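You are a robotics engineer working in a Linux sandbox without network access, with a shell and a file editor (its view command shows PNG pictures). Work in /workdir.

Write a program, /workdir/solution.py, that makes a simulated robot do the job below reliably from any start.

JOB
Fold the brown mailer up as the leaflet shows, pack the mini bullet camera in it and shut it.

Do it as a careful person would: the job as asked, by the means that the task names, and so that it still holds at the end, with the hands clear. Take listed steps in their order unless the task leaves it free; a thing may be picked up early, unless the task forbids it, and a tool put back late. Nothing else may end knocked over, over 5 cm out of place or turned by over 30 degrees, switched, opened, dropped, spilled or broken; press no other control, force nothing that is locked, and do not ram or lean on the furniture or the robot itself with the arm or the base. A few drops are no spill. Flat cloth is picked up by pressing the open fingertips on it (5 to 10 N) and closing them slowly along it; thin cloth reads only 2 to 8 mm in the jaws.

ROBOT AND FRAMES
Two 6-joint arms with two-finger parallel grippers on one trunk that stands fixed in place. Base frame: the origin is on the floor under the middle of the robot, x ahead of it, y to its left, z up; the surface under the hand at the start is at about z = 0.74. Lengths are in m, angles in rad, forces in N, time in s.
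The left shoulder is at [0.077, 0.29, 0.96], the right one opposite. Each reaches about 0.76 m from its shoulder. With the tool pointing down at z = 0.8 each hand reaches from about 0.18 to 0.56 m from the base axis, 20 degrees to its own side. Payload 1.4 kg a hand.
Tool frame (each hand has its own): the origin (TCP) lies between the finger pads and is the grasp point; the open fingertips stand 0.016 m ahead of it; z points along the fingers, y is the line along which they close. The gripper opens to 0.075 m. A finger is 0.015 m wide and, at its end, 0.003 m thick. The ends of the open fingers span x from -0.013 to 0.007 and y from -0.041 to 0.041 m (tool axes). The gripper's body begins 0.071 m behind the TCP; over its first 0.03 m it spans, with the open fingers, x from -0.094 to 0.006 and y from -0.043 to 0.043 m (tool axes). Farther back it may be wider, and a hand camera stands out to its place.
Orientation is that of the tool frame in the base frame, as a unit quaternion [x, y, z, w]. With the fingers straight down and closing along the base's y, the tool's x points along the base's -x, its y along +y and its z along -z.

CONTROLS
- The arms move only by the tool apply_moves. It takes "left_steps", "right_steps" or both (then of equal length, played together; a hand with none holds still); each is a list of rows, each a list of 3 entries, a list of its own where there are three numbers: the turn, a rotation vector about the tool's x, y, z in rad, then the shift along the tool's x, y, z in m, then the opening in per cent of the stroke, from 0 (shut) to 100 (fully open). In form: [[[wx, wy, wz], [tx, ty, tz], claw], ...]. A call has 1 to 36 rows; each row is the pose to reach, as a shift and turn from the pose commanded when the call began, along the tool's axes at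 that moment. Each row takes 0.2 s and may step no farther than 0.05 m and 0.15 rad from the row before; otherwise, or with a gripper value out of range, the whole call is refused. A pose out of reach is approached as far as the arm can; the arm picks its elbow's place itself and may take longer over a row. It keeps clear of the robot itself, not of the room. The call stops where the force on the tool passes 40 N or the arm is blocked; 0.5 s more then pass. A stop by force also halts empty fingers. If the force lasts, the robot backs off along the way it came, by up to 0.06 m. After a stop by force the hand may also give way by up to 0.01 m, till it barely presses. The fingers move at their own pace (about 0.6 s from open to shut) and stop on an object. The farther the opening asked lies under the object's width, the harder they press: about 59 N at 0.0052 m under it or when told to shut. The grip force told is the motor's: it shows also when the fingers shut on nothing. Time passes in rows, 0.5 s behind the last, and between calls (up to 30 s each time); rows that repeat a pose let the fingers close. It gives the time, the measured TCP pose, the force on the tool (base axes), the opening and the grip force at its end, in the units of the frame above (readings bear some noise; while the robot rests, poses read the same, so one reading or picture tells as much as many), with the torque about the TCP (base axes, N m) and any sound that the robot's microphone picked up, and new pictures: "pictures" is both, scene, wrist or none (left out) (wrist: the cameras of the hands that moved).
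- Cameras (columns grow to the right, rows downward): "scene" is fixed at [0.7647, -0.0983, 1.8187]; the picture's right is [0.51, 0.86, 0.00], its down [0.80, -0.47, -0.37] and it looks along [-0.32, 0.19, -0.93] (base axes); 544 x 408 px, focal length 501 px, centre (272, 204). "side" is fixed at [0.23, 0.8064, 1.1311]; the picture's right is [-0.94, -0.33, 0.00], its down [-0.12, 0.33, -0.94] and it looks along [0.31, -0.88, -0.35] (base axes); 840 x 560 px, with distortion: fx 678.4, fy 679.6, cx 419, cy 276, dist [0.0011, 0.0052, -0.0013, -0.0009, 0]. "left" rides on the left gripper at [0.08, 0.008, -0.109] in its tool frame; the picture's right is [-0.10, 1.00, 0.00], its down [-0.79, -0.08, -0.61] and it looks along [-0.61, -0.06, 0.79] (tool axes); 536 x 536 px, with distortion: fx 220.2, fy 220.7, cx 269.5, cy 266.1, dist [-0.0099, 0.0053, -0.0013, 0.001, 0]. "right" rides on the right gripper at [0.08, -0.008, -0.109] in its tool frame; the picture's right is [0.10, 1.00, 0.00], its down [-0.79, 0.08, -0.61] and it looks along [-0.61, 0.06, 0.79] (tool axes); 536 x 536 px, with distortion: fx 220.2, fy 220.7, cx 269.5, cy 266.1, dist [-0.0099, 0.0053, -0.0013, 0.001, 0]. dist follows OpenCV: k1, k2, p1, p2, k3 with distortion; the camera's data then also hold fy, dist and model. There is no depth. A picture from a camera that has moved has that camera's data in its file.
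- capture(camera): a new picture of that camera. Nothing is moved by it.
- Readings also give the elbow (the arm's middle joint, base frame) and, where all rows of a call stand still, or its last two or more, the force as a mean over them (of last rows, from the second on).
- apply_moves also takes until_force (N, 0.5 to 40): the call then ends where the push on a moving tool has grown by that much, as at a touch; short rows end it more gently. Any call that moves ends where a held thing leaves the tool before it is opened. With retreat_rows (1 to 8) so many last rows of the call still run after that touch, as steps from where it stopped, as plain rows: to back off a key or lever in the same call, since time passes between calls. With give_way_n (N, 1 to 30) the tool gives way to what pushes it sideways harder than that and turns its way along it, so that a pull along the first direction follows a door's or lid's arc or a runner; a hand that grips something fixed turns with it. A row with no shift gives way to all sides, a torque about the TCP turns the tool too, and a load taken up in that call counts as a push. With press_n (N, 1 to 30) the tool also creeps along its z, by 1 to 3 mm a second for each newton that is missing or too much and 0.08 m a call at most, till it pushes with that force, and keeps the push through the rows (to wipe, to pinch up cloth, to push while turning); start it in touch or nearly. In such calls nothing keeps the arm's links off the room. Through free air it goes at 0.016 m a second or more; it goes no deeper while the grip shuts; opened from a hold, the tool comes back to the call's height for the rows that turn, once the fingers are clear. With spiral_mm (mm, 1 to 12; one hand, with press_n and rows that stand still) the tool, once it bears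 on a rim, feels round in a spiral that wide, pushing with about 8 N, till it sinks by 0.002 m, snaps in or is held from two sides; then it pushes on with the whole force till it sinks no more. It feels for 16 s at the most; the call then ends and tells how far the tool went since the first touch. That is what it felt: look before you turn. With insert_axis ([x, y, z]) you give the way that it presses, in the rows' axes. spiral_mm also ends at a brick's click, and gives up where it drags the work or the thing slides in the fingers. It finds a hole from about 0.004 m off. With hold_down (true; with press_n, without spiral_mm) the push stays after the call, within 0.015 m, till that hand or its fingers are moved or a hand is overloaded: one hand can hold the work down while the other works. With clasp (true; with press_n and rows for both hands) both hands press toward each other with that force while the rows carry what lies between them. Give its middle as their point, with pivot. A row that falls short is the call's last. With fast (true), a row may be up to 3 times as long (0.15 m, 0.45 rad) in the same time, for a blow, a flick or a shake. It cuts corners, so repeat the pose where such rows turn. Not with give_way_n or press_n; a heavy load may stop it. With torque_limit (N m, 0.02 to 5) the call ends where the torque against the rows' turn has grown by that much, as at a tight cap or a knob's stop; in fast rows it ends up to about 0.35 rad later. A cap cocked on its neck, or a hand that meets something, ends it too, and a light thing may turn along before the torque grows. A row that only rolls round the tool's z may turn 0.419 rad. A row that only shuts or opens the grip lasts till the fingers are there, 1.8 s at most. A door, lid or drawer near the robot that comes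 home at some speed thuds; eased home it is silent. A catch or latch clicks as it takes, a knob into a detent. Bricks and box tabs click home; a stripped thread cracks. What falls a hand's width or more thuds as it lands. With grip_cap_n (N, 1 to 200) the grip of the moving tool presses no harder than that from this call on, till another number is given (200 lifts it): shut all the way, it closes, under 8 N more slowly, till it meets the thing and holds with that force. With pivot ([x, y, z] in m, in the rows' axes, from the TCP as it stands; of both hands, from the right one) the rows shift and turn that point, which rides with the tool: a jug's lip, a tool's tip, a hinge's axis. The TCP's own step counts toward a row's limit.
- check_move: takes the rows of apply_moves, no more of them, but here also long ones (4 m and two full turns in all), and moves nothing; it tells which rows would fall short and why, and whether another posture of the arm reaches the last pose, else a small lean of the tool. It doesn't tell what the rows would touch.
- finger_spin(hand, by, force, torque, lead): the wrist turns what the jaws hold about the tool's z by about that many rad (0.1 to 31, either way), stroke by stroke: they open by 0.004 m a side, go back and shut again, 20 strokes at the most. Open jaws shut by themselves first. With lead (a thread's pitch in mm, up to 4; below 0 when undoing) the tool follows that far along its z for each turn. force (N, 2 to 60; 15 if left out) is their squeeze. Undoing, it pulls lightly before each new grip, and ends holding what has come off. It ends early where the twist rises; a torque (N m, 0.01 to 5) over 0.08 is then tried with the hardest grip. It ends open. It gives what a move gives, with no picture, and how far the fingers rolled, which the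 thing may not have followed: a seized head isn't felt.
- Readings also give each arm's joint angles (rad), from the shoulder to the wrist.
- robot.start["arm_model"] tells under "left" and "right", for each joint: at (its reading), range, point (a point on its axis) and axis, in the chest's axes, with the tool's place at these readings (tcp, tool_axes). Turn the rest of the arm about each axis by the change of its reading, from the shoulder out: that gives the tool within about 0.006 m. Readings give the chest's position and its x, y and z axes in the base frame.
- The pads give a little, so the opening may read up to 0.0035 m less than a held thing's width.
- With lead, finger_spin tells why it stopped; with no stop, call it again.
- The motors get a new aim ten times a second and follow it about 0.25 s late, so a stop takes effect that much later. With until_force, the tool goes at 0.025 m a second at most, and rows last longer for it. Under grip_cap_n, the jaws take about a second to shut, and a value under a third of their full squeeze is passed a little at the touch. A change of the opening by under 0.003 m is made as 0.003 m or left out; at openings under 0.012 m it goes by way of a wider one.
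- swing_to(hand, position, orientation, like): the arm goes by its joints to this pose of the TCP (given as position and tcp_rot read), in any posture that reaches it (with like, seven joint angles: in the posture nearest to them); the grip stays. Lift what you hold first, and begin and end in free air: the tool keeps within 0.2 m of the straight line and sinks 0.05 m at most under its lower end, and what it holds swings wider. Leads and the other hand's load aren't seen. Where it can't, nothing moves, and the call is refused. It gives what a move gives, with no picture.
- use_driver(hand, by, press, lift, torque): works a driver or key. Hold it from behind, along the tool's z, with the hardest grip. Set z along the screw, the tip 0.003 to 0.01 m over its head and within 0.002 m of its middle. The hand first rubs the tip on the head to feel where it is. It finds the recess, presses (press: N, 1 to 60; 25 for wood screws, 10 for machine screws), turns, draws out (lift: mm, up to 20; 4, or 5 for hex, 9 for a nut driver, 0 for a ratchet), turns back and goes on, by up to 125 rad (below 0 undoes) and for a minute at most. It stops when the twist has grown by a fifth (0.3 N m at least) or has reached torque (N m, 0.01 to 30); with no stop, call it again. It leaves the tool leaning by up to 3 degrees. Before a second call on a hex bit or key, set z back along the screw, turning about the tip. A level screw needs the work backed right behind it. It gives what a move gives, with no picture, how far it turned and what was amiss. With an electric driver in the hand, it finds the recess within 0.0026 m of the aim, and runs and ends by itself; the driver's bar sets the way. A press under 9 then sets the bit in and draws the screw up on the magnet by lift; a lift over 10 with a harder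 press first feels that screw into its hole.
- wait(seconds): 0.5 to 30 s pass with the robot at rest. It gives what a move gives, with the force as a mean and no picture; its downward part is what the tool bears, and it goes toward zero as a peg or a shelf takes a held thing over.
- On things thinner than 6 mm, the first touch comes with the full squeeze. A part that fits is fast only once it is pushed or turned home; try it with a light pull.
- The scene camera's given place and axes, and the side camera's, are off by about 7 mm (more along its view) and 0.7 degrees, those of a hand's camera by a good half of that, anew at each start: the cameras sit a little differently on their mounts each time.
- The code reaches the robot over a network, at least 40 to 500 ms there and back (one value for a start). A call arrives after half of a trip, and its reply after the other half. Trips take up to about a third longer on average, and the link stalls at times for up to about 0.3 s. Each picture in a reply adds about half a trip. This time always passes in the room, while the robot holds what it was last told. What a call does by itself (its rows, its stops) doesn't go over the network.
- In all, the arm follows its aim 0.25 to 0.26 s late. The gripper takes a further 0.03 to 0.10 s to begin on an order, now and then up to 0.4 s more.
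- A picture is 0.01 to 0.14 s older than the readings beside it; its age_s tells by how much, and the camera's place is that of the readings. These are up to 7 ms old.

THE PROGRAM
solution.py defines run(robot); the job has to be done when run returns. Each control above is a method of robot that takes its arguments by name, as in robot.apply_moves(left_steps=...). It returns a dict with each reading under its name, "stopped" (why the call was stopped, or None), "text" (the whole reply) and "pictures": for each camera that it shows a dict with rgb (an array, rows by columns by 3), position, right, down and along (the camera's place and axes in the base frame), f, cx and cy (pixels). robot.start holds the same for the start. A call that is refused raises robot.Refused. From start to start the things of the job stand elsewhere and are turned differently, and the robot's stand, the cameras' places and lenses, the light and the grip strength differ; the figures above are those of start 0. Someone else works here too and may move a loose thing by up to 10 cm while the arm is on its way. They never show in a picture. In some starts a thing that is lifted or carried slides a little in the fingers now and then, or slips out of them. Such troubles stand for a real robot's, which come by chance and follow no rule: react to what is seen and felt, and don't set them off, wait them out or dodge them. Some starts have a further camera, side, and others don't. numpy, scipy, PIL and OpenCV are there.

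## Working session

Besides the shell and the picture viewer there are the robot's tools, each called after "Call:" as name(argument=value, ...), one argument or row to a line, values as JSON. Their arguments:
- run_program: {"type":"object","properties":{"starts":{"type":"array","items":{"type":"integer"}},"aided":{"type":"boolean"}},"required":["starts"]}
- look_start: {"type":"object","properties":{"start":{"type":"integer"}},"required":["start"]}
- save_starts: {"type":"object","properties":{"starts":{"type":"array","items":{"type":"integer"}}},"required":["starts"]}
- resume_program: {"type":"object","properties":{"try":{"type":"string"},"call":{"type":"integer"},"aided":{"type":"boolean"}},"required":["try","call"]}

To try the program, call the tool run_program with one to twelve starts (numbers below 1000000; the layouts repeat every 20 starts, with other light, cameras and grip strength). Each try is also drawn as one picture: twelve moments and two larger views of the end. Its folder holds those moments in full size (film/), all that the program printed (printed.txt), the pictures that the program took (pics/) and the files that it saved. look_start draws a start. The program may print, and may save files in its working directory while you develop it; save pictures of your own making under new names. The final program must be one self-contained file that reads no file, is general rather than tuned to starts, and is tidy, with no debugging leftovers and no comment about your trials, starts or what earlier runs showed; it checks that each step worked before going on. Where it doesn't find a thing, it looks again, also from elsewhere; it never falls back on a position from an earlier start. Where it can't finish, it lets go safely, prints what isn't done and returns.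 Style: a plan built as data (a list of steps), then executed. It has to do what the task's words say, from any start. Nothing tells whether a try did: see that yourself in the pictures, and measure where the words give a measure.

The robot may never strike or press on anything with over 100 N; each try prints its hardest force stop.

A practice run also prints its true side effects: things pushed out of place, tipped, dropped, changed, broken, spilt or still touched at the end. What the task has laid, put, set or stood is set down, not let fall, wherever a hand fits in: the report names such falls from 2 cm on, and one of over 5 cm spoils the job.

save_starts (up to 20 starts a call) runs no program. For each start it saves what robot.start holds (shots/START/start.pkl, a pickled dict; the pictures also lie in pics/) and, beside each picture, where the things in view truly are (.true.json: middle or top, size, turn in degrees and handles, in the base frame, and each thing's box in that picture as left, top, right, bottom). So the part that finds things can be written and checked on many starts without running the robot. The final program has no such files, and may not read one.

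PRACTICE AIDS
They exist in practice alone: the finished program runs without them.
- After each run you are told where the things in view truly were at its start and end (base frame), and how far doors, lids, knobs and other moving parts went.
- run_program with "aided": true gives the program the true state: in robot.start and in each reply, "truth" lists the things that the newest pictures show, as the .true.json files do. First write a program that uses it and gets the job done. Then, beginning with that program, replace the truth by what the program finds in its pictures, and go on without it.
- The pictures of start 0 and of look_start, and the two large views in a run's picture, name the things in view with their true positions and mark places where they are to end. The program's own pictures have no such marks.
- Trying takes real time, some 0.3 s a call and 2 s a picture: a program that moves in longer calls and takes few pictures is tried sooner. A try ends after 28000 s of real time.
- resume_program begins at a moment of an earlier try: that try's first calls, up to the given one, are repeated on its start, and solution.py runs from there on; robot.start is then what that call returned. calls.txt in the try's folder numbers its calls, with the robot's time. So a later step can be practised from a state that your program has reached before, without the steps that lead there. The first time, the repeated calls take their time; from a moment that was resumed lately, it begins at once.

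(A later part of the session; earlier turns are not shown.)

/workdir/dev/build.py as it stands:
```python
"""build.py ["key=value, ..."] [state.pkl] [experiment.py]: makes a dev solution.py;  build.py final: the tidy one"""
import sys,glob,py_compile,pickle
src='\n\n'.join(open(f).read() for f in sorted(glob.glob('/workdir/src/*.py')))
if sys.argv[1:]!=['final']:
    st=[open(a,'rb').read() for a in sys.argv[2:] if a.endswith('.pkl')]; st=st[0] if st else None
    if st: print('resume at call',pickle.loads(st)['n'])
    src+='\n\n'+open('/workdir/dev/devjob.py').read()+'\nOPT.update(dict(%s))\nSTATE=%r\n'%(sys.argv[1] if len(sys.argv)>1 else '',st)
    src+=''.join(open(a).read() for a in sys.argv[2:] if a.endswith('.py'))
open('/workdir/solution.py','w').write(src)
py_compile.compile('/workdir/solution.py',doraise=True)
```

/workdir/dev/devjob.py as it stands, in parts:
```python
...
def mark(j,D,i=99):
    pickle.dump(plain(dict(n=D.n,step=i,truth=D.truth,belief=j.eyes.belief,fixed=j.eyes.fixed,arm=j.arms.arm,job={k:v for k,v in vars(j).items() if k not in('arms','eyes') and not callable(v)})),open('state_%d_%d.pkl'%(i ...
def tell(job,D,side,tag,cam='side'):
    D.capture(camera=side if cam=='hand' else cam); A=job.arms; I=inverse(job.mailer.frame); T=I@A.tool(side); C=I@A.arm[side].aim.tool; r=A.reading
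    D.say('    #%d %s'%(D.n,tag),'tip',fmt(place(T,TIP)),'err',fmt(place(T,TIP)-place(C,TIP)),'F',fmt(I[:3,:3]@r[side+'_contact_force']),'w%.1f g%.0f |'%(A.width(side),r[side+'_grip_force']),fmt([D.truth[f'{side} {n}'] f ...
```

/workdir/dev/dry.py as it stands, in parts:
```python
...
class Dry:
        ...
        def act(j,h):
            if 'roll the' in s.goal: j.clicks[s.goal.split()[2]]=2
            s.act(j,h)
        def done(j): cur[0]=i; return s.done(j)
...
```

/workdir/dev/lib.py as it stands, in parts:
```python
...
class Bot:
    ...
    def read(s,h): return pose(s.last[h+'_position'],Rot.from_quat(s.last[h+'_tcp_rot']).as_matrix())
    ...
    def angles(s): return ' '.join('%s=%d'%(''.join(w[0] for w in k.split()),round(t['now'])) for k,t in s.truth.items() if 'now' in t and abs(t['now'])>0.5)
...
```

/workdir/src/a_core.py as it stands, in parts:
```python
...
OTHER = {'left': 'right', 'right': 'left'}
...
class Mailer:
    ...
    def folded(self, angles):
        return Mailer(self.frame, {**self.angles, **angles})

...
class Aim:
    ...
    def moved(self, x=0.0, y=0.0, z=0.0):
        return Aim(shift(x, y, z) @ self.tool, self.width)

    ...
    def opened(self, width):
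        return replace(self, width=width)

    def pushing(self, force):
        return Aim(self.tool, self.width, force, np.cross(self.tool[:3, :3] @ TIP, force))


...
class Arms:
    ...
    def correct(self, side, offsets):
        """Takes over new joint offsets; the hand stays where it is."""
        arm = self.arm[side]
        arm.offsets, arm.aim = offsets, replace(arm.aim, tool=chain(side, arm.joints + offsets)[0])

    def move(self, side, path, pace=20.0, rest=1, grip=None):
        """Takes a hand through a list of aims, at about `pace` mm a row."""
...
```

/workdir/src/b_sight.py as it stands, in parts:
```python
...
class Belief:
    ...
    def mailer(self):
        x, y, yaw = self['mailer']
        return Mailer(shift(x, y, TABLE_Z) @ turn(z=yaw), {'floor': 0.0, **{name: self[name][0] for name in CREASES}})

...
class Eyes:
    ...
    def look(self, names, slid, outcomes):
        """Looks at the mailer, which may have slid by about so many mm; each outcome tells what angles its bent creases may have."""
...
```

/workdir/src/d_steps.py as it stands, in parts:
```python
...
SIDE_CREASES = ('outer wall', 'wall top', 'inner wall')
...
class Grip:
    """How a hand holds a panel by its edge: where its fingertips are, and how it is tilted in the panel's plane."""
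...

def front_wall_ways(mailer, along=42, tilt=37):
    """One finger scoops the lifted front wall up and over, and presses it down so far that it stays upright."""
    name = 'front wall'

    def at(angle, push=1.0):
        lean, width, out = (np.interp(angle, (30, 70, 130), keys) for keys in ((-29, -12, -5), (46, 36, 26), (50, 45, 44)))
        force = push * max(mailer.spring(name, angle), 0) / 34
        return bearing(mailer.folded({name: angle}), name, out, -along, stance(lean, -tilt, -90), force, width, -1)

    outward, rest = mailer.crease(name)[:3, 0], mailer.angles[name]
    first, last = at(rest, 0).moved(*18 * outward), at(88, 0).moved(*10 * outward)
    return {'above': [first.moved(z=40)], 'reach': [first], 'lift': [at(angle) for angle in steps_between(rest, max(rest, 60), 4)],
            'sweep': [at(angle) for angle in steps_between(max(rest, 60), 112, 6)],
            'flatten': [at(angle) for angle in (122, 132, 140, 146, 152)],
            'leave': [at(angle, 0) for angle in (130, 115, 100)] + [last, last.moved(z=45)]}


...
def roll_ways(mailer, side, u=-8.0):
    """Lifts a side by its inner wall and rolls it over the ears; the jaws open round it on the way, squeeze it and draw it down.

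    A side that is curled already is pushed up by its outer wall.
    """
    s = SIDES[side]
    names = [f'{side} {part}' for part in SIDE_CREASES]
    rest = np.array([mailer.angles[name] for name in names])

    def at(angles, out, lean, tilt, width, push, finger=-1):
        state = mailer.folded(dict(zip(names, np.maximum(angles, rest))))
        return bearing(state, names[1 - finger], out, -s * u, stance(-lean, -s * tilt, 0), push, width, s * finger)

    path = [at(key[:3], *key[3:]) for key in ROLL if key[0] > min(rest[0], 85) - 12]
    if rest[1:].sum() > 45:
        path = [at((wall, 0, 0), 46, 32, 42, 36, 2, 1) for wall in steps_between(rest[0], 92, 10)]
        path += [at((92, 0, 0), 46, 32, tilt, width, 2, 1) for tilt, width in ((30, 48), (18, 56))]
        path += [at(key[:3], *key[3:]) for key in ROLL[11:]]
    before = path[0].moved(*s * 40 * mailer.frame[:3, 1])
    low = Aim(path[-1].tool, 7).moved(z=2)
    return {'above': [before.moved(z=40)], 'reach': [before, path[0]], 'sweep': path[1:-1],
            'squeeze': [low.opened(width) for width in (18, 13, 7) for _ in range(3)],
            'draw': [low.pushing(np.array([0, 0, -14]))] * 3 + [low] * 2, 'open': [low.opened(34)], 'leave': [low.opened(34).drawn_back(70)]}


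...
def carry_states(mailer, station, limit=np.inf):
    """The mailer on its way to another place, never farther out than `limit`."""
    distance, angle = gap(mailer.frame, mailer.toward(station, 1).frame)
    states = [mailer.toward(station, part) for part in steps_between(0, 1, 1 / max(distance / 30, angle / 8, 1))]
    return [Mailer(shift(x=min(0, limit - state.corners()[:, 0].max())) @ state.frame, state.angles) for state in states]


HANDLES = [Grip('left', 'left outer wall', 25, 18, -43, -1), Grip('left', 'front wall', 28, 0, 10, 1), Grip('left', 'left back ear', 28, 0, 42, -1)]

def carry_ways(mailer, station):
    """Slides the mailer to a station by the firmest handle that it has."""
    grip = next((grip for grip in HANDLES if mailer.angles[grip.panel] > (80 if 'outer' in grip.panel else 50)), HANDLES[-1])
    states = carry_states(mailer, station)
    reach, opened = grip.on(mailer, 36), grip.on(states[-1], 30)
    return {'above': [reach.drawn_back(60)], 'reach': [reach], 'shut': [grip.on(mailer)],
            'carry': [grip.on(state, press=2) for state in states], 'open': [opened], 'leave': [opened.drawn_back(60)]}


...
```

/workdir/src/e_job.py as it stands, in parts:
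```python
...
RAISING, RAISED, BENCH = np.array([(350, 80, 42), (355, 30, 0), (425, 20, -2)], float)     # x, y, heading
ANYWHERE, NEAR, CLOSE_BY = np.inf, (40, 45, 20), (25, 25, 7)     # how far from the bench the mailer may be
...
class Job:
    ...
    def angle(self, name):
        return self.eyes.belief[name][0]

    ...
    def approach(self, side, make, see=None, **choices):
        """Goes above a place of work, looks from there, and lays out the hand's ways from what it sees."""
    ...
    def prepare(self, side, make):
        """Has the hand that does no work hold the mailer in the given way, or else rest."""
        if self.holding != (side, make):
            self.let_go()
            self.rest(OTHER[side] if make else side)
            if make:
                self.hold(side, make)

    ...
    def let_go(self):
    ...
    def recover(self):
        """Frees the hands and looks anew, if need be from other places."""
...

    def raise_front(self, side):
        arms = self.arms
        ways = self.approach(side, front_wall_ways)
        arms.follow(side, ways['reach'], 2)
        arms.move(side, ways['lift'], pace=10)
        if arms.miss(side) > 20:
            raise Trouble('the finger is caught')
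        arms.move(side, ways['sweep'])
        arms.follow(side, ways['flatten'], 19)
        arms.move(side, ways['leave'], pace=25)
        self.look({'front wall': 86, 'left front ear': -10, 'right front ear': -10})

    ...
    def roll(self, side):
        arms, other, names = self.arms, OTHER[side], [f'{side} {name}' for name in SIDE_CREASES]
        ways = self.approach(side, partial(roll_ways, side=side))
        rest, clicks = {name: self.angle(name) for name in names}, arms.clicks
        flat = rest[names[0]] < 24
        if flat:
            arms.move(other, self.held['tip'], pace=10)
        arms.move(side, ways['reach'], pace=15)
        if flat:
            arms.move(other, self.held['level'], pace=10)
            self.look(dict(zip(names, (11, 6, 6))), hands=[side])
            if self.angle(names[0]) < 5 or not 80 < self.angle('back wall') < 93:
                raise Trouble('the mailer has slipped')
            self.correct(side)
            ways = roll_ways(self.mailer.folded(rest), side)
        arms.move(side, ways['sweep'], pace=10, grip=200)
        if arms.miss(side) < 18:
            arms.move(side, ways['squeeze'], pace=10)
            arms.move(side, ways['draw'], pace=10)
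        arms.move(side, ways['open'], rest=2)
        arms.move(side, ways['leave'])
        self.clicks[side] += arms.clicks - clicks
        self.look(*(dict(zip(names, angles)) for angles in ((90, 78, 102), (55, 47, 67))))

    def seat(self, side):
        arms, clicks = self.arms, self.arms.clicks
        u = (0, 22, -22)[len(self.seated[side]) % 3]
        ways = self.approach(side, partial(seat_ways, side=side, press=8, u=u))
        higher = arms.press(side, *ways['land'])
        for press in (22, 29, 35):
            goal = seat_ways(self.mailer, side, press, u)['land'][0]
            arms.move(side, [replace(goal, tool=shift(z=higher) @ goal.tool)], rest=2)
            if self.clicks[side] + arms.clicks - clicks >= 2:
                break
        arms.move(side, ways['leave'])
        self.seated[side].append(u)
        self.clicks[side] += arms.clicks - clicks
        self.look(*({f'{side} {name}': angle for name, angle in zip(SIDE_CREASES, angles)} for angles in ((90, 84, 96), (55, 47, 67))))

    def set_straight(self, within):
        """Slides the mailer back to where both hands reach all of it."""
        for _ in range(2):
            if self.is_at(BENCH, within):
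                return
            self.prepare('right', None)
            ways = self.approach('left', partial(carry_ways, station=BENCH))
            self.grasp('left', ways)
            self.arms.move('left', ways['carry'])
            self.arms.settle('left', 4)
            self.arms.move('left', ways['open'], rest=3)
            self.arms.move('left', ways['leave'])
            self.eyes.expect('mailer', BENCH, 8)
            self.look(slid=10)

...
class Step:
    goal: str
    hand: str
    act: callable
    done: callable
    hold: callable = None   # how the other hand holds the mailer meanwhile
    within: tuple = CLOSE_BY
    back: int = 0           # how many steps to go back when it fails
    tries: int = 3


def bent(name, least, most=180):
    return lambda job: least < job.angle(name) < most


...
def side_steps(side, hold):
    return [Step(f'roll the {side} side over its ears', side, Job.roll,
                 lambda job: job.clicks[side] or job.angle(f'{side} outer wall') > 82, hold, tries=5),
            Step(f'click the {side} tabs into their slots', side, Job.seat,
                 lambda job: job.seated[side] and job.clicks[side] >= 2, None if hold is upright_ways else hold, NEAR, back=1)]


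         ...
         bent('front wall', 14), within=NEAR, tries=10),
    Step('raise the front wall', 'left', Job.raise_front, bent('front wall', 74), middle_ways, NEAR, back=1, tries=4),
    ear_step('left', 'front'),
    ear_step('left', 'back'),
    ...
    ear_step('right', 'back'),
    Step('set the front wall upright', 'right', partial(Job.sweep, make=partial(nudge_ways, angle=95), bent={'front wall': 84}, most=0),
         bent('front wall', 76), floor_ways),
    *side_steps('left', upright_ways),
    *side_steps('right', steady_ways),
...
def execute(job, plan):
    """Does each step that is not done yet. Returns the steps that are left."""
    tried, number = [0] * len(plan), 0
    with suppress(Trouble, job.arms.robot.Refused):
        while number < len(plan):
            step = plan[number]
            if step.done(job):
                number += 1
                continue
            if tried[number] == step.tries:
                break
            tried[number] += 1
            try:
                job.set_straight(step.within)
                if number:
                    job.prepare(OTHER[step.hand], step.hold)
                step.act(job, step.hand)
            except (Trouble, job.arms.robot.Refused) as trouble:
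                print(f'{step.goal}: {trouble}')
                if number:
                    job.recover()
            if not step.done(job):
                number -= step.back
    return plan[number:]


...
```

```bash
cd /workdir && cat > dev/ed.py <<'E'
A,B,D,E='src/a_core.py','src/b_sight.py','src/d_steps.py','src/e_job.py'
def sub(f,a,b):
    s=open(f).read(); assert s.count(a)==1,(f,a,s.count(a)); open(f,'w').write(s.replace(a,b))
def cut(f,a,z,b):
    s=open(f).read(); assert s.count(a)==1,(f,a,s.count(a)); i=s.index(a); j=s.index(z,i); open(f,'w').write(s[:i]+b+s[j:])
E
python3 - <<'X'
exec(open('/workdir/dev/ed.py').read())
sub(D,"def front_wall_ways(mailer, along=42, tilt=37):","def front_wall_ways(mailer, most, along=42, tilt=37):")
sub(D,"for angle in (122, 132, 140, 146, 152)]","for angle in (122, 132, 140, 147, most)]")
sub(E,"""    def raise_front(self, side):
        arms = self.arms
        ways = self.approach(side, front_wall_ways)""","""    def raise_front(self, side, most):
        arms = self.arms
        ways = self.approach(side, partial(front_wall_ways, most=most))""")
sub(E,"""    Step('raise the front wall', 'left', Job.raise_front, bent('front wall', 74), middle_ways, NEAR, back=1, tries=4),
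""","""    Step('raise the front wall', 'left', partial(Job.raise_front, most=154), bent('front wall', 74), middle_ways, NEAR, back=1, tries=4),
    Step('crease the front wall further', 'left', partial(Job.raise_front, most=161), bent('front wall', 83.5), middle_ways, NEAR,
         tries=1, needed=False),
""")
cut(E,"    Step('set the front wall upright'","    *side_steps('left'","""    Step('set the front wall upright', 'right', partial(Job.sweep, make=partial(nudge_ways, angle=96), bent={'front wall': 85}, most=0),
         bent('front wall', 83), floor_ways, tries=2, needed=False),
""")
sub(E,"    tries: int = 3\n","    tries: int = 3\n    needed: bool = True\n")
cut(E,"            if step.done(job):\n                number += 1","    return plan[number:]","""            spent = tried[number] == step.tries
            if step.done(job) or spent and not step.needed:
                number += 1
                continue
            if spent:
                break
            tried[number] += 1
            try:
                job.set_straight(step.within)
                job.prepare(OTHER[step.hand], step.hold)
                step.act(job, step.hand)
            except (Trouble, job.arms.robot.Refused) as trouble:
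                print(f'{step.goal}: {trouble}')
                job.recover()
            if not step.done(job):
                number -= step.back
""")
sub(E,"> 82, hold, tries=5),","> 82, hold, back=int(hold is upright_ways), tries=5),")
sub(D,"""            'draw': [low.pushing(np.array([0, 0, -14]))] * 3 + [low] * 2, 'open'""","""            'open'""")
sub(E,"            arms.move(side, ways['draw'], pace=10)\n","")
sub(D,"the jaws open round it on the way, squeeze it and draw it down.","the jaws open round it on the way and squeeze it.")
cut(D,"HANDLES = ","    states = carry_states(mailer, station)\n    reach","""HANDLES = [Grip('left', name, 27, along, tilt, flip) for name, along, tilts, flip in [
    ('left outer wall', 18, (-43, -55), -1), ('front wall', 0, (10, -10, 25), 1), ('left back ear', 0, (42, 55, 65, 30), -1)] for tilt in tilts]


def handles(mailer):
    \"\"\"The grips that the mailer can be slid by, the firmest first.\"\"\"
    rolled, raised = mailer.angles['left outer wall'] > 80, mailer.angles['front wall'] > 50
    return [grip for grip in HANDLES if {'left outer wall': rolled, 'front wall': raised}.get(grip.panel, not rolled)]


def carry_ways(mailer, station, grip):
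    \"\"\"Slides the mailer to a station.\"\"\"
""")
sub(E,"partial(carry_ways, station=BENCH))","partial(carry_ways, station=BENCH), grip=handles(self.mailer))")
sub(E,"for press in (22, 29, 35):","for press in (18, 26, 34):")
X
cat dev/dry.py | head -45; python3 dev/dry.py 0 9 13 2>&1 | tail
```

```text
"""dry.py [layouts]: runs the plan on a robot that just goes where it is told; reports reach and room."""
exec(open('/workdir/dev/h.py').read())
class Dry:
    class Refused(Exception): pass
    def __init__(s,st):
        s.T={h:read_tool(st,h) for h in SIDES}; s.w={h:75. for h in SIDES}; s.start=s.reply(); s.start['pictures']={'scene':0}; s.rows=0; s.click=''
    def reply(s,text=''):
        r={'stopped':None,'text':text,'pictures':{}}
        for h in SIDES: r.update({h+'_position':s.T[h][:3,3]/1e3,h+'_tcp_rot':Rotation.from_matrix(s.T[h][:3,:3]).as_quat(),h+'_width':max(s.w[h],40)/1e3,h+'_grip_force':0,h+'_contact_force':np.zeros(3)})
        return r
    def apply_moves(s,grip_cap_n=None,**k):
        for key,rows in k.items():
            h=key.split('_')[0]; w,t,c=rows[-1]; s.T[h]=s.T[h]@rigid(np.multiply(t,1e3),turn(*np.degrees(w))[:3,:3]); s.w[h]=c*.75; s.rows+=len(rows)
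        return s.reply()
    def swing_to(s,**k): return s.reply()
def dry(n):
    st=pickle.load(open(f'/workdir/shots/{n}/start.pkl','rb')); it=[t for t in json.load(open(f'/workdir/shots/{n}/pics/000_scene.true.json'))['things'] if 'camera' in t['name']][0]
    R=Dry(st); job=Job(R); E,A=job.eyes,job.arms; notes={}; cur=[0]; looks=[0]
    E.take=lambda names:[]
    def fb(*a): E.belief=E.belief.changed('mailer',LAY[n])
    def look(names,slid,bent,*a):
        looks[0]+=len(names)
        for k,v in bent.items(): E.belief=E.belief.changed(k,v)
    E.find_blank,E.look=fb,look; E.item=lambda *a:job.item if job.item is not None else shift(*np.multiply(it['centre'][:2],1e3),TABLE_Z)@turn(z=it['yaw'])
    A.tool=lambda side:A.arm[side].aim.tool
    mv=A.move
    def move(side,path,*a,**k):
        m=reach_margin(side,path); o=OTHER[side]; r=Obstacles(FURNITURE,balls(o,A.arm[o].aim,True)).room(side,path); e=notes.setdefault(cur[0],[9,99]); e[0]=min(e[0],m); e[1]=min(e[1],r); mv(side,path,*a,**k)
    A.move=move
    def wrap(i,s):
        def act(j,h):
            if 'roll the' in s.goal: j.clicks[s.goal.split()[2]]=2
            s.act(j,h)
        def done(j): cur[0]=i; return s.done(j)
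        return replace(s,act=act,done=done)
    t=time.time()
    try: left=execute(job,[wrap(i,s) for i,s in enumerate(PLAN)])
    except Trouble as e: left=PLAN[cur[0]:]; print('  ',e)
    return '%d %s rows %d pics %d %.0fs | '%(n,[s.goal for s in left][:1],R.rows,looks[0],time.time()-t)+' '.join('S%d:%.2f/%.0f'%(i,*e) for i,e in notes.items() if e[0]<.08 or e[1]<8)
import multiprocessing as mp
with mp.Pool(2) as p:
    for l in p.imap(dry,[int(a) for a in sys.argv[1:]] or range(20)): print(l,flush=True)

The above exception was the direct cause of the following exception:

Traceback (most recent call last):
  File "/workdir/dev/dry.py", line 42, in <module>
    for l in p.imap(dry,[int(a) for a in sys.argv[1:]] or range(20)): print(l,flush=True)
             ~~~~~~^^^^^^^^^^^^^^^^^^^^^^^^^^^^^^^^^^^^^^^^^^^^^^^^^
AttributeError: 'list' object has no attribute 'items'
```

```bash
cd /workdir && sed -i 's/for k,v in bent.items(): E.belief/for k,v in bent[0].items(): E.belief/' dev/dry.py && python3 dev/dry.py 0 9 13 7 2>&1 | tail -5 && python3 dev/build.py "oracle=False"
```

```text
0 [] rows 2029 pics 137 4s | S16:0.98/5 S19:0.08/48
9 [] rows 2017 pics 137 4s | S16:0.98/5 S19:0.08/48
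13 [] rows 2026 pics 137 4s | S16:0.98/5 S19:0.08/48
7 [] rows 2022 pics 137 4s | S16:0.98/5 S19:0.08/48
```

Call:
run_program(
  starts=[41,47,49,33],
  aided=true,
)

```text
start 41: the program ran to its end; ended at 731 s after 496 calls; force stops 2, the hardest at 45 N; side effects: none; picture: runs/078_start41/film.png
truly, at the start (base frame, m): brown mailer middle [0.338, 0.14, 0.741], turned -128.0 degrees; mini bullet camera middle [0.376, -0.235, 0.761], turned -69.0 degrees; brown mailer inside top [0.341, 0.138, 0.743], turned -128.0 degrees; brown mailer right back ear middle [0.333, 0.001, 0.741], turned to 0.0 degrees (shut 90.0, open 0.0); brown mailer left outer wall middle [0.413, 0.237, 0.741], turned to -0.0 degrees (shut 90.0, open 0.0); brown mailer right lid wing middle [0.406, -0.042, 0.741], turned to 0.0 degrees (shut 90.0, open 0.0); brown mailer front wall middle [0.273, 0.191, 0.741], turned to 0.0 degrees (shut 90.0, open 0.0); brown mailer back wall middle [0.404, 0.09, 0.741], turned to -0.0 degrees (shut 90.0, open 0.0); brown mailer left front ear middle [0.343, 0.28, 0.741], turned to -0.0 degrees (shut 90.0, open 0.0); brown mailer left back ear middle [0.472, 0.18, 0.741], turned to 0.0 degrees (shut 90.0, open 0.0); brown mailer left wall top middle [0.433, 0.263, 0.741], turned to 0.0 degrees (shut 90.0, open 0.0); brown mailer right inner wall middle [0.224, -0.007, 0.741], turned to 0.0 degrees (shut 90.0, open 0.0); brown mailer right wall top middle [0.243, 0.018, 0.741], turned to 0.0 degrees (shut 90.0, open 0.0); brown mailer right outer wall middle [0.263, 0.043, 0.741], turned to -0.0 degrees (shut 90.0, open 0.0); brown mailer left inner wall middle [0.452, 0.288, 0.741], turned to 0.0 degrees (shut 90.0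, open 0.0); brown mailer lid middle [0.468, 0.04, 0.741], turned to -0.0 degrees (shut 90.0, open 0.0)
truly, at the end (base frame, m): brown mailer middle [0.422, 0.008, 0.741], turned -87.0 degrees; mini bullet camera middle [0.427, -0.416, 0.761], turned -179.0 degrees; brown mailer inside top [0.426, 0.008, 0.743], turned -87.0 degrees; brown mailer left wall top middle [0.416, 0.136, 0.79], turned to 49.5 degrees (shut 90.0, open 0.0); brown mailer right inner wall middle [0.432, -0.179, 0.742], turned to 0.0 degrees (shut 90.0, open 0.0); brown mailer left inner wall middle [0.418, 0.108, 0.801], turned to 64.7 degrees (shut 90.0, open 0.0); brown mailer right wall top middle [0.43, -0.147, 0.742], turned to -0.0 degrees (shut 90.0, open 0.0); brown mailer left outer wall middle [0.417, 0.119, 0.764], turned to 51.6 degrees (shut 90.0, open 0.0); brown mailer left lid wing middle [0.514, 0.116, 0.844], turned to -0.9 degrees (shut 90.0, open 0.0); brown mailer left front ear middle [0.386, 0.098, 0.771], turned to 84.2 degrees (shut 90.0, open 0.0); brown mailer right front ear middle [0.395, -0.086, 0.771], turned to 84.3 degrees (shut 90.0, open 0.0); brown mailer left back ear middle [0.46, 0.101, 0.776], turned to 86.2 degrees (shut 90.0, open 0.0); brown mailer right outer wall middle [0.429, -0.115, 0.742], turned to 0.4 degrees (shut 90.0, open 0.0); brown mailer right lid wing middle [0.524, -0.091, 0.844], turned to 0.0 degrees (shut 90.0, open 0.0); brown mailer right back ear middle [0.469, -0.081, 0.776], turned to 87.4 degrees (shut 90.0, open 0.0); brown mailer front wall middle [0.367, 0.005, 0.77], turned to 86.0 degrees (shut 90.0, open 0.0)
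truly, parts that move: brown mailer right back ear turns from 90 (shut) to 0 (open) degrees: 0 at the start, 0 to 158.2 on the way, 87.4 at the end; brown mailer left outer wall turns from 90 (shut) to 0 (open) degrees: -0 at the start, -4.8 to 90.4 on the way, 51.6 at the end; brown mailer right lid wing turns from 90 (shut) to 0 (open) degrees: 0 at the start, 0 to 0 on the way, 0 at the end; brown mailer front wall turns from 90 (shut) to 0 (open) degrees: 0 at the start, 0 to 146.5 on the way, 86 at the end; brown mailer back wall turns from 90 (shut) to 0 (open) degrees: -0 at the start, -0 to 130.7 on the way, 67.8 at the end; brown mailer left front ear turns from 90 (shut) to 0 (open) degrees: -0 at the start, -27.4 to 154.3 on the way, 84.2 at the end; brown mailer left back ear turns from 90 (shut) to 0 (open) degrees: 0 at the start, 0 to 157 on the way, 86.2 at the end; brown mailer left wall top turns from 90 (shut) to 0 (open) degrees: 0 at the start, 0 to 93.1 on the way, 49.5 at the end
left ['roll the left side over its ears']

start 47: the program ran to its end; ended at 658 s after 411 calls; force stops 0; side effects: none; picture: runs/078_start47/film.png
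truly, at the start (base frame, m): brown mailer middle [0.422, 0.157, 0.741], turned -58.0 degrees; mini bullet camera middle [0.467, -0.106, 0.761], turned 98.0 degrees; brown mailer inside top [0.426, 0.159, 0.743], turned -58.0 degrees; brown mailer left front ear middle [0.293, 0.21, 0.741], turned to -0.0 degrees (shut 90.0, open 0.0); brown mailer left outer wall middle [0.358, 0.261, 0.741], turned to -0.0 degrees (shut 90.0, open 0.0); brown mailer left wall top middle [0.341, 0.288, 0.741], turned to 0.0 degrees (shut 90.0, open 0.0); brown mailer left inner wall middle [0.324, 0.315, 0.741], turned to 0.0 degrees (shut 90.0, open 0.0); brown mailer front wall middle [0.352, 0.113, 0.741], turned to 0.0 degrees (shut 90.0, open 0.0); brown mailer left back ear middle [0.432, 0.296, 0.741], turned to 0.0 degrees (shut 90.0, open 0.0); brown mailer back wall middle [0.493, 0.201, 0.741], turned to -0.0 degrees (shut 90.0, open 0.0); brown mailer left lid wing middle [0.508, 0.331, 0.741], turned to 0.0 degrees (shut 90.0, open 0.0); brown mailer right front ear middle [0.413, 0.017, 0.741], turned to -0.0 degrees (shut 90.0, open 0.0); brown mailer lid middle [0.562, 0.243, 0.741], turned to -0.0 degrees (shut 90.0, open 0.0); brown mailer right outer wall middle [0.487, 0.053, 0.741], turned to -0.0 degrees (shut 90.0, open 0.0); brown mailer right back ear middle [0.551, 0.103, 0.741], turned to 0.0 degrees (shut 90.0, open 0.0); brown mailer right wall top middle [0.504, 0.025, 0.741], turned to 0.0 degrees (shut 90.0, open 0.0)
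truly, at the end (base frame, m): brown mailer middle [0.415, 0.008, 0.741], turned -87.0 degrees; mini bullet camera middle [0.421, -0.405, 0.761], turned 1.0 degrees; brown mailer inside top [0.419, 0.008, 0.743], turned -87.0 degrees; brown mailer right inner wall middle [0.426, -0.179, 0.742], turned to -0.0 degrees (shut 90.0, open 0.0); brown mailer left wall top middle [0.407, 0.136, 0.791], turned to 45.0 degrees (shut 90.0, open 0.0); brown mailer right wall top middle [0.424, -0.147, 0.742], turned to 0.0 degrees (shut 90.0, open 0.0); brown mailer left inner wall middle [0.409, 0.109, 0.803], turned to 64.4 degrees (shut 90.0, open 0.0); brown mailer left outer wall middle [0.408, 0.119, 0.764], turned to 51.7 degrees (shut 90.0, open 0.0); brown mailer left lid wing middle [0.506, 0.116, 0.844], turned to -3.5 degrees (shut 90.0, open 0.0); brown mailer right front ear middle [0.387, -0.087, 0.771], turned to 83.6 degrees (shut 90.0, open 0.0); brown mailer right outer wall middle [0.422, -0.115, 0.742], turned to 0.3 degrees (shut 90.0, open 0.0); brown mailer left front ear middle [0.376, 0.098, 0.771], turned to 83.4 degrees (shut 90.0, open 0.0); brown mailer right lid wing middle [0.517, -0.09, 0.844], turned to 0.0 degrees (shut 90.0, open 0.0); brown mailer left back ear middle [0.452, 0.101, 0.776], turned to 88.0 degrees (shut 90.0, open 0.0); brown mailer right back ear middle [0.463, -0.08, 0.776], turned to 90.4 degrees (shut 90.0, open 0.0); brown mailer front wall middle [0.358, 0.004, 0.77], turned to 84.0 degrees (shut 90.0, open 0.0)
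truly, parts that move: brown mailer left front ear turns from 90 (shut) to 0 (open) degrees: -0 at the start, -20.5 to 153.9 on the way, 83.4 at the end; brown mailer left outer wall turns from 90 (shut) to 0 (open) degrees: -0 at the start, -1.2 to 90.5 on the way, 51.7 at the end; brown mailer left wall top turns from 90 (shut) to 0 (open) degrees: 0 at the start, 0 to 89.9 on the way, 45 at the end; brown mailer left inner wall turns from 90 (shut) to 0 (open) degrees: 0 at the start, 0 to 111.5 on the way, 64.4 at the end; brown mailer front wall turns from 90 (shut) to 0 (open) degrees: 0 at the start, 0 to 144 on the way, 84 at the end; brown mailer left back ear turns from 90 (shut) to 0 (open) degrees: 0 at the start, 0 to 153.8 on the way, 88 at the end; brown mailer back wall turns from 90 (shut) to 0 (open) degrees: -0 at the start, -0 to 129.4 on the way, 68.2 at the end; brown mailer left lid wing turns from 90 (shut) to 0 (open) degrees: 0 at the start, -15.7 to 0.2 on the way, -3.5 at the end
left ['roll the left side over its ears']

start 49: the program ran to its end; ended at 664 s after 434 calls; force stops 2, the hardest at 43 N; side effects: none; picture: runs/078_start49/film.png
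truly, at the start (base frame, m): brown mailer middle [0.405, 0.043, 0.741], turned -63.0 degrees; mini bullet camera middle [0.512, -0.253, 0.761], turned 73.0 degrees; brown mailer inside top [0.409, 0.045, 0.743], turned -63.0 degrees; brown mailer left inner wall middle [0.322, 0.21, 0.741], turned to 0.0 degrees (shut 90.0, open 0.0); brown mailer left wall top middle [0.336, 0.182, 0.741], turned to 0.0 degrees (shut 90.0, open 0.0); brown mailer left outer wall middle [0.351, 0.153, 0.741], turned to -0.0 degrees (shut 90.0, open 0.0); brown mailer left back ear middle [0.428, 0.181, 0.741], turned to 0.0 degrees (shut 90.0, open 0.0); brown mailer left lid wing middle [0.507, 0.209, 0.741], turned to 0.0 degrees (shut 90.0, open 0.0); brown mailer left front ear middle [0.281, 0.108, 0.741], turned to -0.0 degrees (shut 90.0, open 0.0)
truly, at the end (base frame, m): brown mailer middle [0.384, -0.007, 0.741], turned -75.0 degrees; mini bullet camera middle [0.411, -0.419, 0.761], turned 0.0 degrees; brown mailer inside top [0.388, -0.006, 0.743], turned -75.0 degrees; brown mailer right inner wall middle [0.431, -0.188, 0.742], turned to 0.0 degrees (shut 90.0, open 0.0); brown mailer left lid wing middle [0.452, 0.117, 0.844], turned to -2.0 degrees (shut 90.0, open 0.0); brown mailer left wall top middle [0.352, 0.118, 0.791], turned to 36.2 degrees (shut 90.0, open 0.0); brown mailer left inner wall middle [0.357, 0.097, 0.812], turned to 51.3 degrees (shut 90.0, open 0.0); brown mailer right wall top middle [0.423, -0.157, 0.742], turned to -0.0 degrees (shut 90.0, open 0.0); brown mailer right front ear middle [0.375, -0.105, 0.771], turned to 84.6 degrees (shut 90.0, open 0.0); brown mailer right outer wall middle [0.415, -0.126, 0.742], turned to 0.2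 degrees (shut 90.0, open 0.0); brown mailer left outer wall middle [0.356, 0.1, 0.764], turned to 51.7 degrees (shut 90.0, open 0.0); brown mailer left back ear middle [0.402, 0.094, 0.776], turned to 79.6 degrees (shut 90.0, open 0.0); brown mailer right lid wing middle [0.503, -0.083, 0.844], turned to 0.1 degrees (shut 90.0, open 0.0); brown mailer left front ear middle [0.329, 0.073, 0.771], turned to 84.5 degrees (shut 90.0, open 0.0); brown mailer right back ear middle [0.448, -0.083, 0.776], turned to 91.1 degrees (shut 90.0, open 0.0); brown mailer tuck flap middle [0.506, 0.024, 0.915], turned to 0.0 degrees (shut 90.0, open 0.0)
truly, parts that move: brown mailer left inner wall turns from 90 (shut) to 0 (open) degrees: 0 at the start, -0.1 to 114 on the way, 51.3 at the end; brown mailer left wall top turns from 90 (shut) to 0 (open) degrees: 0 at the start, -0.1 to 87.1 on the way, 36.2 at the end; brown mailer left outer wall turns from 90 (shut) to 0 (open) degrees: -0 at the start, -1 to 90.5 on the way, 51.7 at the end; brown mailer left back ear turns from 90 (shut) to 0 (open) degrees: 0 at the start, 0 to 154.2 on the way, 79.6 at the end; brown mailer left lid wing turns from 90 (shut) to 0 (open) degrees: 0 at the start, -14.9 to 0.2 on the way, -2 at the end; brown mailer left front ear turns from 90 (shut) to 0 (open) degrees: -0 at the start, -25.5 to 158.6 on the way, 84.5 at the end; brown mailer right front ear turns from 90 (shut) to 0 (open) degrees: -0 at the start, -25.5 to 154.5 on the way, 84.6 at the end; brown mailer right inner wall turns from 90 (shut) to 0 (open) degrees: 0 at the start, 0 to 0 on the way, 0 at the end
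roll the left side over its ears: the left arm was stopped in row 19 (left hand): the force on the tool passed its limit at 43 N (the readings are from after the stop); the commanded pose is now the measured one
left ['roll the left side over its ears']

start 33: the program ran to its end; ended at 593 s after 435 calls; force stops 0; side effects: none; picture: runs/078_start33/film.png
truly, at the start (base frame, m): brown mailer middle [0.249, 0.291, 0.741], turned -107.0 degrees; mini bullet camera middle [0.435, -0.058, 0.761], turned -66.0 degrees; brown mailer inside top [0.253, 0.29, 0.743], turned -107.0 degrees; brown mailer right inner wall middle [0.194, 0.113, 0.741], turned to 0.0 degrees (shut 90.0, open 0.0); brown mailer right back ear middle [0.293, 0.159, 0.741], turned to 0.0 degrees (shut 90.0, open 0.0); brown mailer left wall top middle [0.295, 0.439, 0.741], turned to 0.0 degrees (shut 90.0, open 0.0); brown mailer right wall top middle [0.203, 0.143, 0.741], turned to 0.0 degrees (shut 90.0, open 0.0); brown mailer left outer wall middle [0.285, 0.408, 0.741], turned to -0.0 degrees (shut 90.0, open 0.0); brown mailer left inner wall middle [0.304, 0.47, 0.741], turned to 0.0 degrees (shut 90.0, open 0.0); brown mailer right lid wing middle [0.376, 0.144, 0.741], turned to 0.0 degrees (shut 90.0, open 0.0); brown mailer left front ear middle [0.205, 0.424, 0.741], turned to -0.0 degrees (shut 90.0, open 0.0); brown mailer right outer wall middle [0.213, 0.174, 0.741], turned to -0.0 degrees (shut 90.0, open 0.0); brown mailer left back ear middle [0.361, 0.376, 0.741], turned to 0.0 degrees (shut 90.0, open 0.0); brown mailer front wall middle [0.17, 0.316, 0.741], turned to 0.0 degrees (shut 90.0, open 0.0); brown mailer back wall middle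 [0.329, 0.267, 0.741], turned to -0.0 degrees (shut 90.0, open 0.0); brown mailer right front ear middle [0.137, 0.207, 0.741], turned to -0.0 degrees (shut 90.0, open 0.0)
truly, at the end (base frame, m): brown mailer middle [0.428, 0.031, 0.741], turned -89.0 degrees; mini bullet camera middle [0.428, -0.397, 0.761], turned -178.0 degrees; brown mailer inside top [0.432, 0.031, 0.743], turned -89.0 degrees; brown mailer left wall top middle [0.426, 0.16, 0.79], turned to 48.2 degrees (shut 90.0, open 0.0); brown mailer right inner wall middle [0.43, -0.156, 0.742], turned to -0.0 degrees (shut 90.0, open 0.0); brown mailer left inner wall middle [0.427, 0.132, 0.801], turned to 65.5 degrees (shut 90.0, open 0.0); brown mailer left outer wall middle [0.426, 0.142, 0.764], turned to 51.1 degrees (shut 90.0, open 0.0); brown mailer left front ear middle [0.393, 0.123, 0.771], turned to 83.3 degrees (shut 90.0, open 0.0); brown mailer right wall top middle [0.43, -0.124, 0.742], turned to 0.0 degrees (shut 90.0, open 0.0); brown mailer left lid wing middle [0.524, 0.135, 0.843], turned to -1.4 degrees (shut 90.0, open 0.0); brown mailer left back ear middle [0.47, 0.125, 0.776], turned to 80.4 degrees (shut 90.0, open 0.0); brown mailer right outer wall middle [0.429, -0.092, 0.742], turned to 0.2 degrees (shut 90.0, open 0.0); brown mailer right front ear middle [0.396, -0.062, 0.771], turned to 83.4 degrees (shut 90.0, open 0.0); brown mailer right lid wing middle [0.527, -0.071, 0.844], turned to -1.2 degrees (shut 90.0, open 0.0); brown mailer right back ear middle [0.472, -0.06, 0.776], turned to 86.9 degrees (shut 90.0, open 0.0); brown mailer front wall middle [0.371, 0.03, 0.77], turned to 84.5 degrees (shut 90.0, open 0.0)
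truly, parts that move: brown mailer right inner wall turns from 90 (shut) to 0 (open) degrees: 0 at the start, 0 to 0 on the way, -0 at the end; brown mailer right back ear turns from 90 (shut) to 0 (open) degrees: 0 at the start, 0 to 155.8 on the way, 86.9 at the end; brown mailer left wall top turns from 90 (shut) to 0 (open) degrees: 0 at the start, 0 to 91.6 on the way, 48.2 at the end; brown mailer right wall top turns from 90 (shut) to 0 (open) degrees: 0 at the start, -0.1 to 0 on the way, 0 at the end; brown mailer left outer wall turns from 90 (shut) to 0 (open) degrees: -0 at the start, -0.6 to 90.5 on the way, 51.1 at the end; brown mailer left inner wall turns from 90 (shut) to 0 (open) degrees: 0 at the start, 0 to 111.9 on the way, 65.5 at the end; brown mailer right lid wing turns from 90 (shut) to 0 (open) degrees: 0 at the start, -1.2 to 0 on the way, -1.2 at the end; brown mailer left front ear turns from 90 (shut) to 0 (open) degrees: -0 at the start, -22.1 to 157.5 on the way, 83.3 at the end
left ['roll the left side over its ears']
```

```bash
cd /workdir && python3 dev/brief.py 078 | sed 's/ ERR[^]]*\]/]/g' | cut -c1-420
```

```text
== 078_start33
S0#0 {I0 item 432 -61 112 true 435 -58 761 -66}
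S1#12 {I1 item 440 -64 112 true 435 -58 761 -66} {I2 item 417 -411 0 true 428 -397 761 -178}
S2#24 [L3  @249 291 -17] [L4 lbe=30]
S3#43 [L6 lbe=51 @316 76 43]
S4#58 [L8 bw=33 lbe=70 @346 34 0] [L10 bw=65 lbe=24 @415 28 -4]
S5#91 [L12 fw=16] [L14 fw=25]
S6#127 [L15 ] [L16 ] [L18 fw=84 lfe=-7 rfe=-7]
S7#166
S8#166 [L19 ] [L20 ] [L21 ] [L22 fw=74 lfe=83]
S9#195 [L24 bw=52 lbe=80]
S10#208 [L28 fw=77 rfe=84]
S11#238 [L30 rbe=87]
S12#253 [L32 fw=84]
S13#266 [L34 bw=86 rbe=85] [L36 low=11 lwt=6 liw=5 @413 22 -4] [L37 lbe=84 low=59 lwt=50 liw=61 rbe=87]
S12#299
S13#299 [L38 lbe=83 low=50 lwt=48 liw=60] [L39 low=55 liw=64 rbe=89 @408 14 0]
S12#313
S13#313 [L40 low=51] <stop #321 left-tool> [L41 lfe=90 lbe=90 low=90 lwt=70 liw=109]
S14#329 [L42 bw=67 lfe=83 lbe=80 low=51 lwt=48 liw=64 rbe=87 @405 19 1] [L43 bw=65 lwt=45]
S13#350 [L44 ] [L45 bw=86 lbe=83 rbe=86] [L46 ] [L47 low=54 lwt=49 liw=65 rbe=91 @401 10 6]
S12#378
S13#378 [L48 bw=67 lbe=80 low=51 rbe=87] [L49 bw=63 @429 29 0] [L50 ] [L51 bw=86 lbe=82 rbe=86] [L52 ] [L53 low=54]
S12#426
S13#426 {END ['roll the left side over its ears']}
== 078_start41
S0#0 {I0 item 367 -236 108 true 376 -235 761 -69}
S1#12 {I1 item 367 -236 108 true 376 -235 761 -69} {I2 item 420 -420 0 true 427 -416 761 -179}
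S2#25 [L3  @338 140 -38] [L4 lbe=27]
S3#45 [L6 lbe=50 @364 77 43]
S4#60 [L8 bw=32 lbe=70 @355 31 1] [L10 bw=65 lbe=22 @436 22 -1]
S5#91 [L12 fw=5 bw=61] <stop #121 force> [L14 fw=11 @442 18 0] <stop #139 force> [L16 fw=16 @456 17 3]
S6#144 [L20 fw=83]
S7#187 [L21 ] [L22 fw=86 lfe=-10 rfe=-10]
S8#211 [L26 lfe=16 @472 1 -1] [L28 bw=58 @436 18 -2] [L32 fw=75 lfe=84]
S9#286 [L33  q0.77] [L34 bw=52 lbe=86]
S10#300 [L38 rfe=84]
S11#329 [L40 bw=55 rbe=87]
S12#343 [L42 fw=86]
S13#356 [L44 bw=85 rbe=85] [L46 low=10 lwt=5 liw=5 q0.79] <stop #385 left-tool> [L47 low=63 lwt=52 liw=64 rbe=87 @431 11 -1]
S12#393
S13#393 [L48 low=51] [L49 lfe=90 lbe=90 low=90 lwt=70 liw=109]
S14#408 [L50 bw=68 lfe=84 lbe=86 low=51 lwt=49 liw=64]
S13#429 [L52 ] [L53 bw=85] [L54 ] [L55 low=58 lwt=51]
S12#455
S13#455 [L56 low=52] <stop #463 left-tool> [L57 low=57 rbe=89 @426 10 2]
S12#471
S13#471 [L58 low=52] [L59 low=56]
S12#486
S13#486 {END ['roll the left side over its ears']}
== 078_start47
S0#0 {I0 item 469 -106 96 true 467 -106 761 98}
S1#14 {I1 item 475 -106 96 true 467 -106 761 98} {I2 item 417 -414 0 true 421 -405 761 1}
S2#26 [L3  @422 157 32] [L4 lbe=16] [L6 lbe=24 @424 152 31]
S3#64 [L8 lbe=48 @360 80 43]
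S4#79 [L10 bw=32 lbe=71 @341 36 1] [L12 bw=67 lbe=23 llw=-3 @420 25 -3]
S5#112 [L14 fw=12 bw=63] [L16 fw=15] <stop #160 blocked> [L18 bw=61 @425 21 -4]
S6#165 [L22 fw=84 lfe=-6 rfe=-6]
S7#206
S8#206 [L24 ] [L25 ] [L26 fw=71 lfe=83]
S9#234 [L27 ] [L28 bw=51 lbe=88]
S10#249 [L32 fw=75 rfe=84]
S11#280 [L33 ] [L34 bw=56 rbe=90]
S12#294 [L35 ] [L36 fw=84]
S13#306 [L37 ] [L38 bw=85 rbe=85] [L39 ] [L40 low=11 lwt=6 liw=5] [L41 low=58 lwt=51 liw=62 rbe=87]
S12#340
S13#340 [L42 low=50 lwt=48 liw=60] <stop #348 left-tool> [L43 low=58 liw=64]
S12#356
S13#356 [L44 low=51] <stop #363 left-tool> [L45 low=54 lwt=46 @425 13 -2]
S12#372
S13#372 [L46 low=52] [L47 low=56 liw=67 rbe=93 @417 4 3]
S12#387
S13#387 [L48 low=52 liw=64] [L49 low=60]
S12#401
S13#401 {END ['roll the left side over its ears']}
== 078_start49
S0#0 {I0 item 513 -252 68 true 512 -253 761 73}
S1#12 {I1 item 520 -248 72 true 512 -253 761 73} {I2 item 417 -420 0 true 411 -419 761 0}
S2#25 [L3  @405 43 27] <stop #38 force> [L4 lbe=11 @417 25 26] <stop #54 blocked> [L6  @420 18 25] <stop #69 blocked> [L8 lbe=13 @424 9 25] <stop #84 blocked> [L10  @427 2 24] <stop #99 blocked> [L12  @430 -6 23] [L14 lbe=21]
S3#122 [L16 lbe=46 @358 68 42]
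S4#137 [L18 bw=33 lbe=70 @337 30 1] [L20 bw=66 lbe=23 llw=-2 @413 19 -4]
S5#169 [L21 l=-2] [L22 fw=16]
S6#188 [L26 fw=85 lfe=-9 rfe=-9]
S7#229
S8#229 [L30 fw=73 lfe=84]
S9#259 [L32 bw=52 lbe=80]
S10#272 [L36 fw=76 rfe=85]
S11#304 [L38 bw=57 rbe=91]
S12#318 [L40 fw=85]
S13#330 [L42 bw=86 rbe=85] [L43 ] [L44 low=12 lwt=6 liw=6] <stop #357 left-tool> [L45 lbe=84 low=55 lwt=51 liw=63 rbe=87 @411 14 -1]
S12#365
S13#365 [L46 low=51 lwt=49] [L47 low=58]
S12#380
S13#380 [L48 low=51] <stop #387 left-tool> [L49 low=62 lwt=38 liw=71]
S12#396
S13#396 [L50 low=52 lwt=35 liw=66] [L51 low=58 lwt=40 liw=73 rbe=93 @401 3 4]
S12#411
S13#411 [L52 low=52 lwt=35 liw=66] <stop #418 force> {RECOVER #419 the left arm was stopped in row 19 (left hand): the force on the tool passed its limit at 43 N (t} [L53 lbe=80 liw=51 @384 -7 15]
S12#434
S13#434 {END ['roll the left side over its ears']}
```

```bash
cd /workdir
cat > dev/y5.py <<'E'
def experiment(job,D):
    side='left'; arms=job.arms; other='right'
    job.prepare('right', upright_ways)
    names=[f'{side} {n}' for n in SIDE_CREASES]
    ways=job.approach(side, partial(roll_ways, side=side))
    rest={n:job.angle(n) for n in names}
    arms.move(other, job.held['tip'], pace=10); arms.move(side, ways['reach'], pace=15); arms.move(other, job.held['level'], pace=10)
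    job.look(dict(zip(names,(11,6,6))),hands=[side]); job.correct(side); ways=roll_ways(job.mailer.folded(rest), side)
    job.ways=ways
    arms.move(side, ways['sweep'], pace=10, grip=200); tell(job,D,side,'sweep'); mark(job,D)
    low=ways['squeeze'][0]
    arms.move(side,ways['squeeze'],pace=10); tell(job,D,side,'squeeze')
    for w in (11.6,10.8,10,9.2,8.4):
        arms.move(side,[low.moved(z=2).opened(15)]*2+[low.moved(z=2).opened(w)]*2,pace=10); tell(job,D,side,'w%.1f'%w)
        arms.move(side,[low.moved(z=-3).opened(w)],pace=3); tell(job,D,side,'down')
    arms.move(side,ways['open'],rest=2); tell(job,D,side,'open')
    arms.move(side,ways['leave']); tell(job,D,side,'left')
    job.let_go(); tell(job,D,side,'let go')
    job.back_off=lambda:0
E
python3 dev/build.py "oracle=True,first=99" runs/078_start33/state_13_266.pkl dev/y5.py
```

```text
resume at call 266
```

Call:
resume_program(
  try="078_start33",
  call=266,
  aided=true,
)

```text
start 33: the program ran to its end; ended at 446 s after 59 calls; force stops 0; side effects: none; picture: runs/079_start33/film.png
truly, at the start (base frame, m): brown mailer middle [0.249, 0.291, 0.741], turned -107.0 degrees; mini bullet camera middle [0.435, -0.058, 0.761], turned -66.0 degrees; brown mailer inside top [0.253, 0.29, 0.743], turned -107.0 degrees; brown mailer right inner wall middle [0.194, 0.113, 0.741], turned to 0.0 degrees (shut 90.0, open 0.0); brown mailer right back ear middle [0.293, 0.159, 0.741], turned to 0.0 degrees (shut 90.0, open 0.0); brown mailer left wall top middle [0.295, 0.439, 0.741], turned to 0.0 degrees (shut 90.0, open 0.0); brown mailer right wall top middle [0.203, 0.143, 0.741], turned to 0.0 degrees (shut 90.0, open 0.0); brown mailer left outer wall middle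 [0.285, 0.408, 0.741], turned to -0.0 degrees (shut 90.0, open 0.0); brown mailer left inner wall middle [0.304, 0.47, 0.741], turned to 0.0 degrees (shut 90.0, open 0.0); brown mailer right lid wing middle [0.376, 0.144, 0.741], turned to 0.0 degrees (shut 90.0, open 0.0); brown mailer left front ear middle [0.205, 0.424, 0.741], turned to -0.0 degrees (shut 90.0, open 0.0); brown mailer right outer wall middle [0.213, 0.174, 0.741], turned to -0.0 degrees (shut 90.0, open 0.0); brown mailer left back ear middle [0.361, 0.376, 0.741], turned to 0.0 degrees (shut 90.0, open 0.0); brown mailer front wall middle [0.17, 0.316, 0.741], turned to 0.0 degrees (shut 90.0, open 0.0); brown mailer back wall middle [0.329, 0.267, 0.741], turned to -0.0 degrees (shut 90.0, open 0.0); brown mailer right front ear middle [0.137, 0.207, 0.741], turned to -0.0 degrees (shut 90.0, open 0.0)
truly, at the end (base frame, m): brown mailer middle [0.416, 0.024, 0.741], turned -93.0 degrees; mini bullet camera middle [0.428, -0.397, 0.761], turned -178.0 degrees; brown mailer inside top [0.42, 0.024, 0.743], turned -93.0 degrees; brown mailer right front ear middle [0.378, -0.067, 0.772], turned to 83.6 degrees (shut 90.0, open 0.0); brown mailer right back ear middle [0.443, -0.069, 0.771], turned to 85.7 degrees (shut 90.0, open 0.0); brown mailer right lid wing middle [0.473, -0.082, 0.852], turned to -0.7 degrees (shut 90.0, open 0.0); brown mailer right outer wall middle [0.41, -0.098, 0.742], turned to 0.6 degrees (shut 90.0, open 0.0); brown mailer right wall top middle [0.408, -0.131, 0.742], turned to 0.0 degrees (shut 90.0, open 0.0); brown mailer front wall middle [0.359, 0.027, 0.77], turned to 83.8 degrees (shut 90.0, open 0.0); brown mailer right inner wall middle [0.406, -0.162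, 0.742], turned to -0.0 degrees (shut 90.0, open 0.0); brown mailer lid middle [0.478, 0.021, 0.852], turned to -1.2 degrees (shut 90.0, open 0.0); brown mailer back wall middle [0.472, 0.021, 0.771], turned to 86.4 degrees (shut 90.0, open 0.0); brown mailer tuck flap middle [0.484, 0.02, 0.929], turned to 0.0 degrees (shut 90.0, open 0.0); brown mailer left wall top middle [0.421, 0.114, 0.8], turned to 75.5 degrees (shut 90.0, open 0.0); brown mailer left inner wall middle [0.421, 0.11, 0.773], turned to 103.6 degrees (shut 90.0, open 0.0); brown mailer left front ear middle [0.388, 0.116, 0.772], turned to 89.5 degrees (shut 90.0, open 0.0)
truly, parts that move: brown mailer right inner wall turns from 90 (shut) to 0 (open) degrees: 0 at the start, 0 to 0 on the way, -0 at the end; brown mailer right back ear turns from 90 (shut) to 0 (open) degrees: 0 at the start, 0 to 155.8 on the way, 85.7 at the end; brown mailer left wall top turns from 90 (shut) to 0 (open) degrees: 0 at the start, 0 to 90.7 on the way, 75.5 at the end; brown mailer right wall top turns from 90 (shut) to 0 (open) degrees: 0 at the start, -0.1 to 0 on the way, 0 at the end; brown mailer left outer wall turns from 90 (shut) to 0 (open) degrees: -0 at the start, -0.6 to 90.4 on the way, 89.7 at the end; brown mailer left inner wall turns from 90 (shut) to 0 (open) degrees: 0 at the start, 0 to 111.4 on the way, 103.6 at the end; brown mailer right lid wing turns from 90 (shut) to 0 (open) degrees: 0 at the start, -0.7 to 0 on the way, -0.7 at the end; brown mailer left front ear turns from 90 (shut) to 0 (open) degrees: -0 at the start, -22.1 to 157.5 on the way, 89.5 at the end
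left []
```

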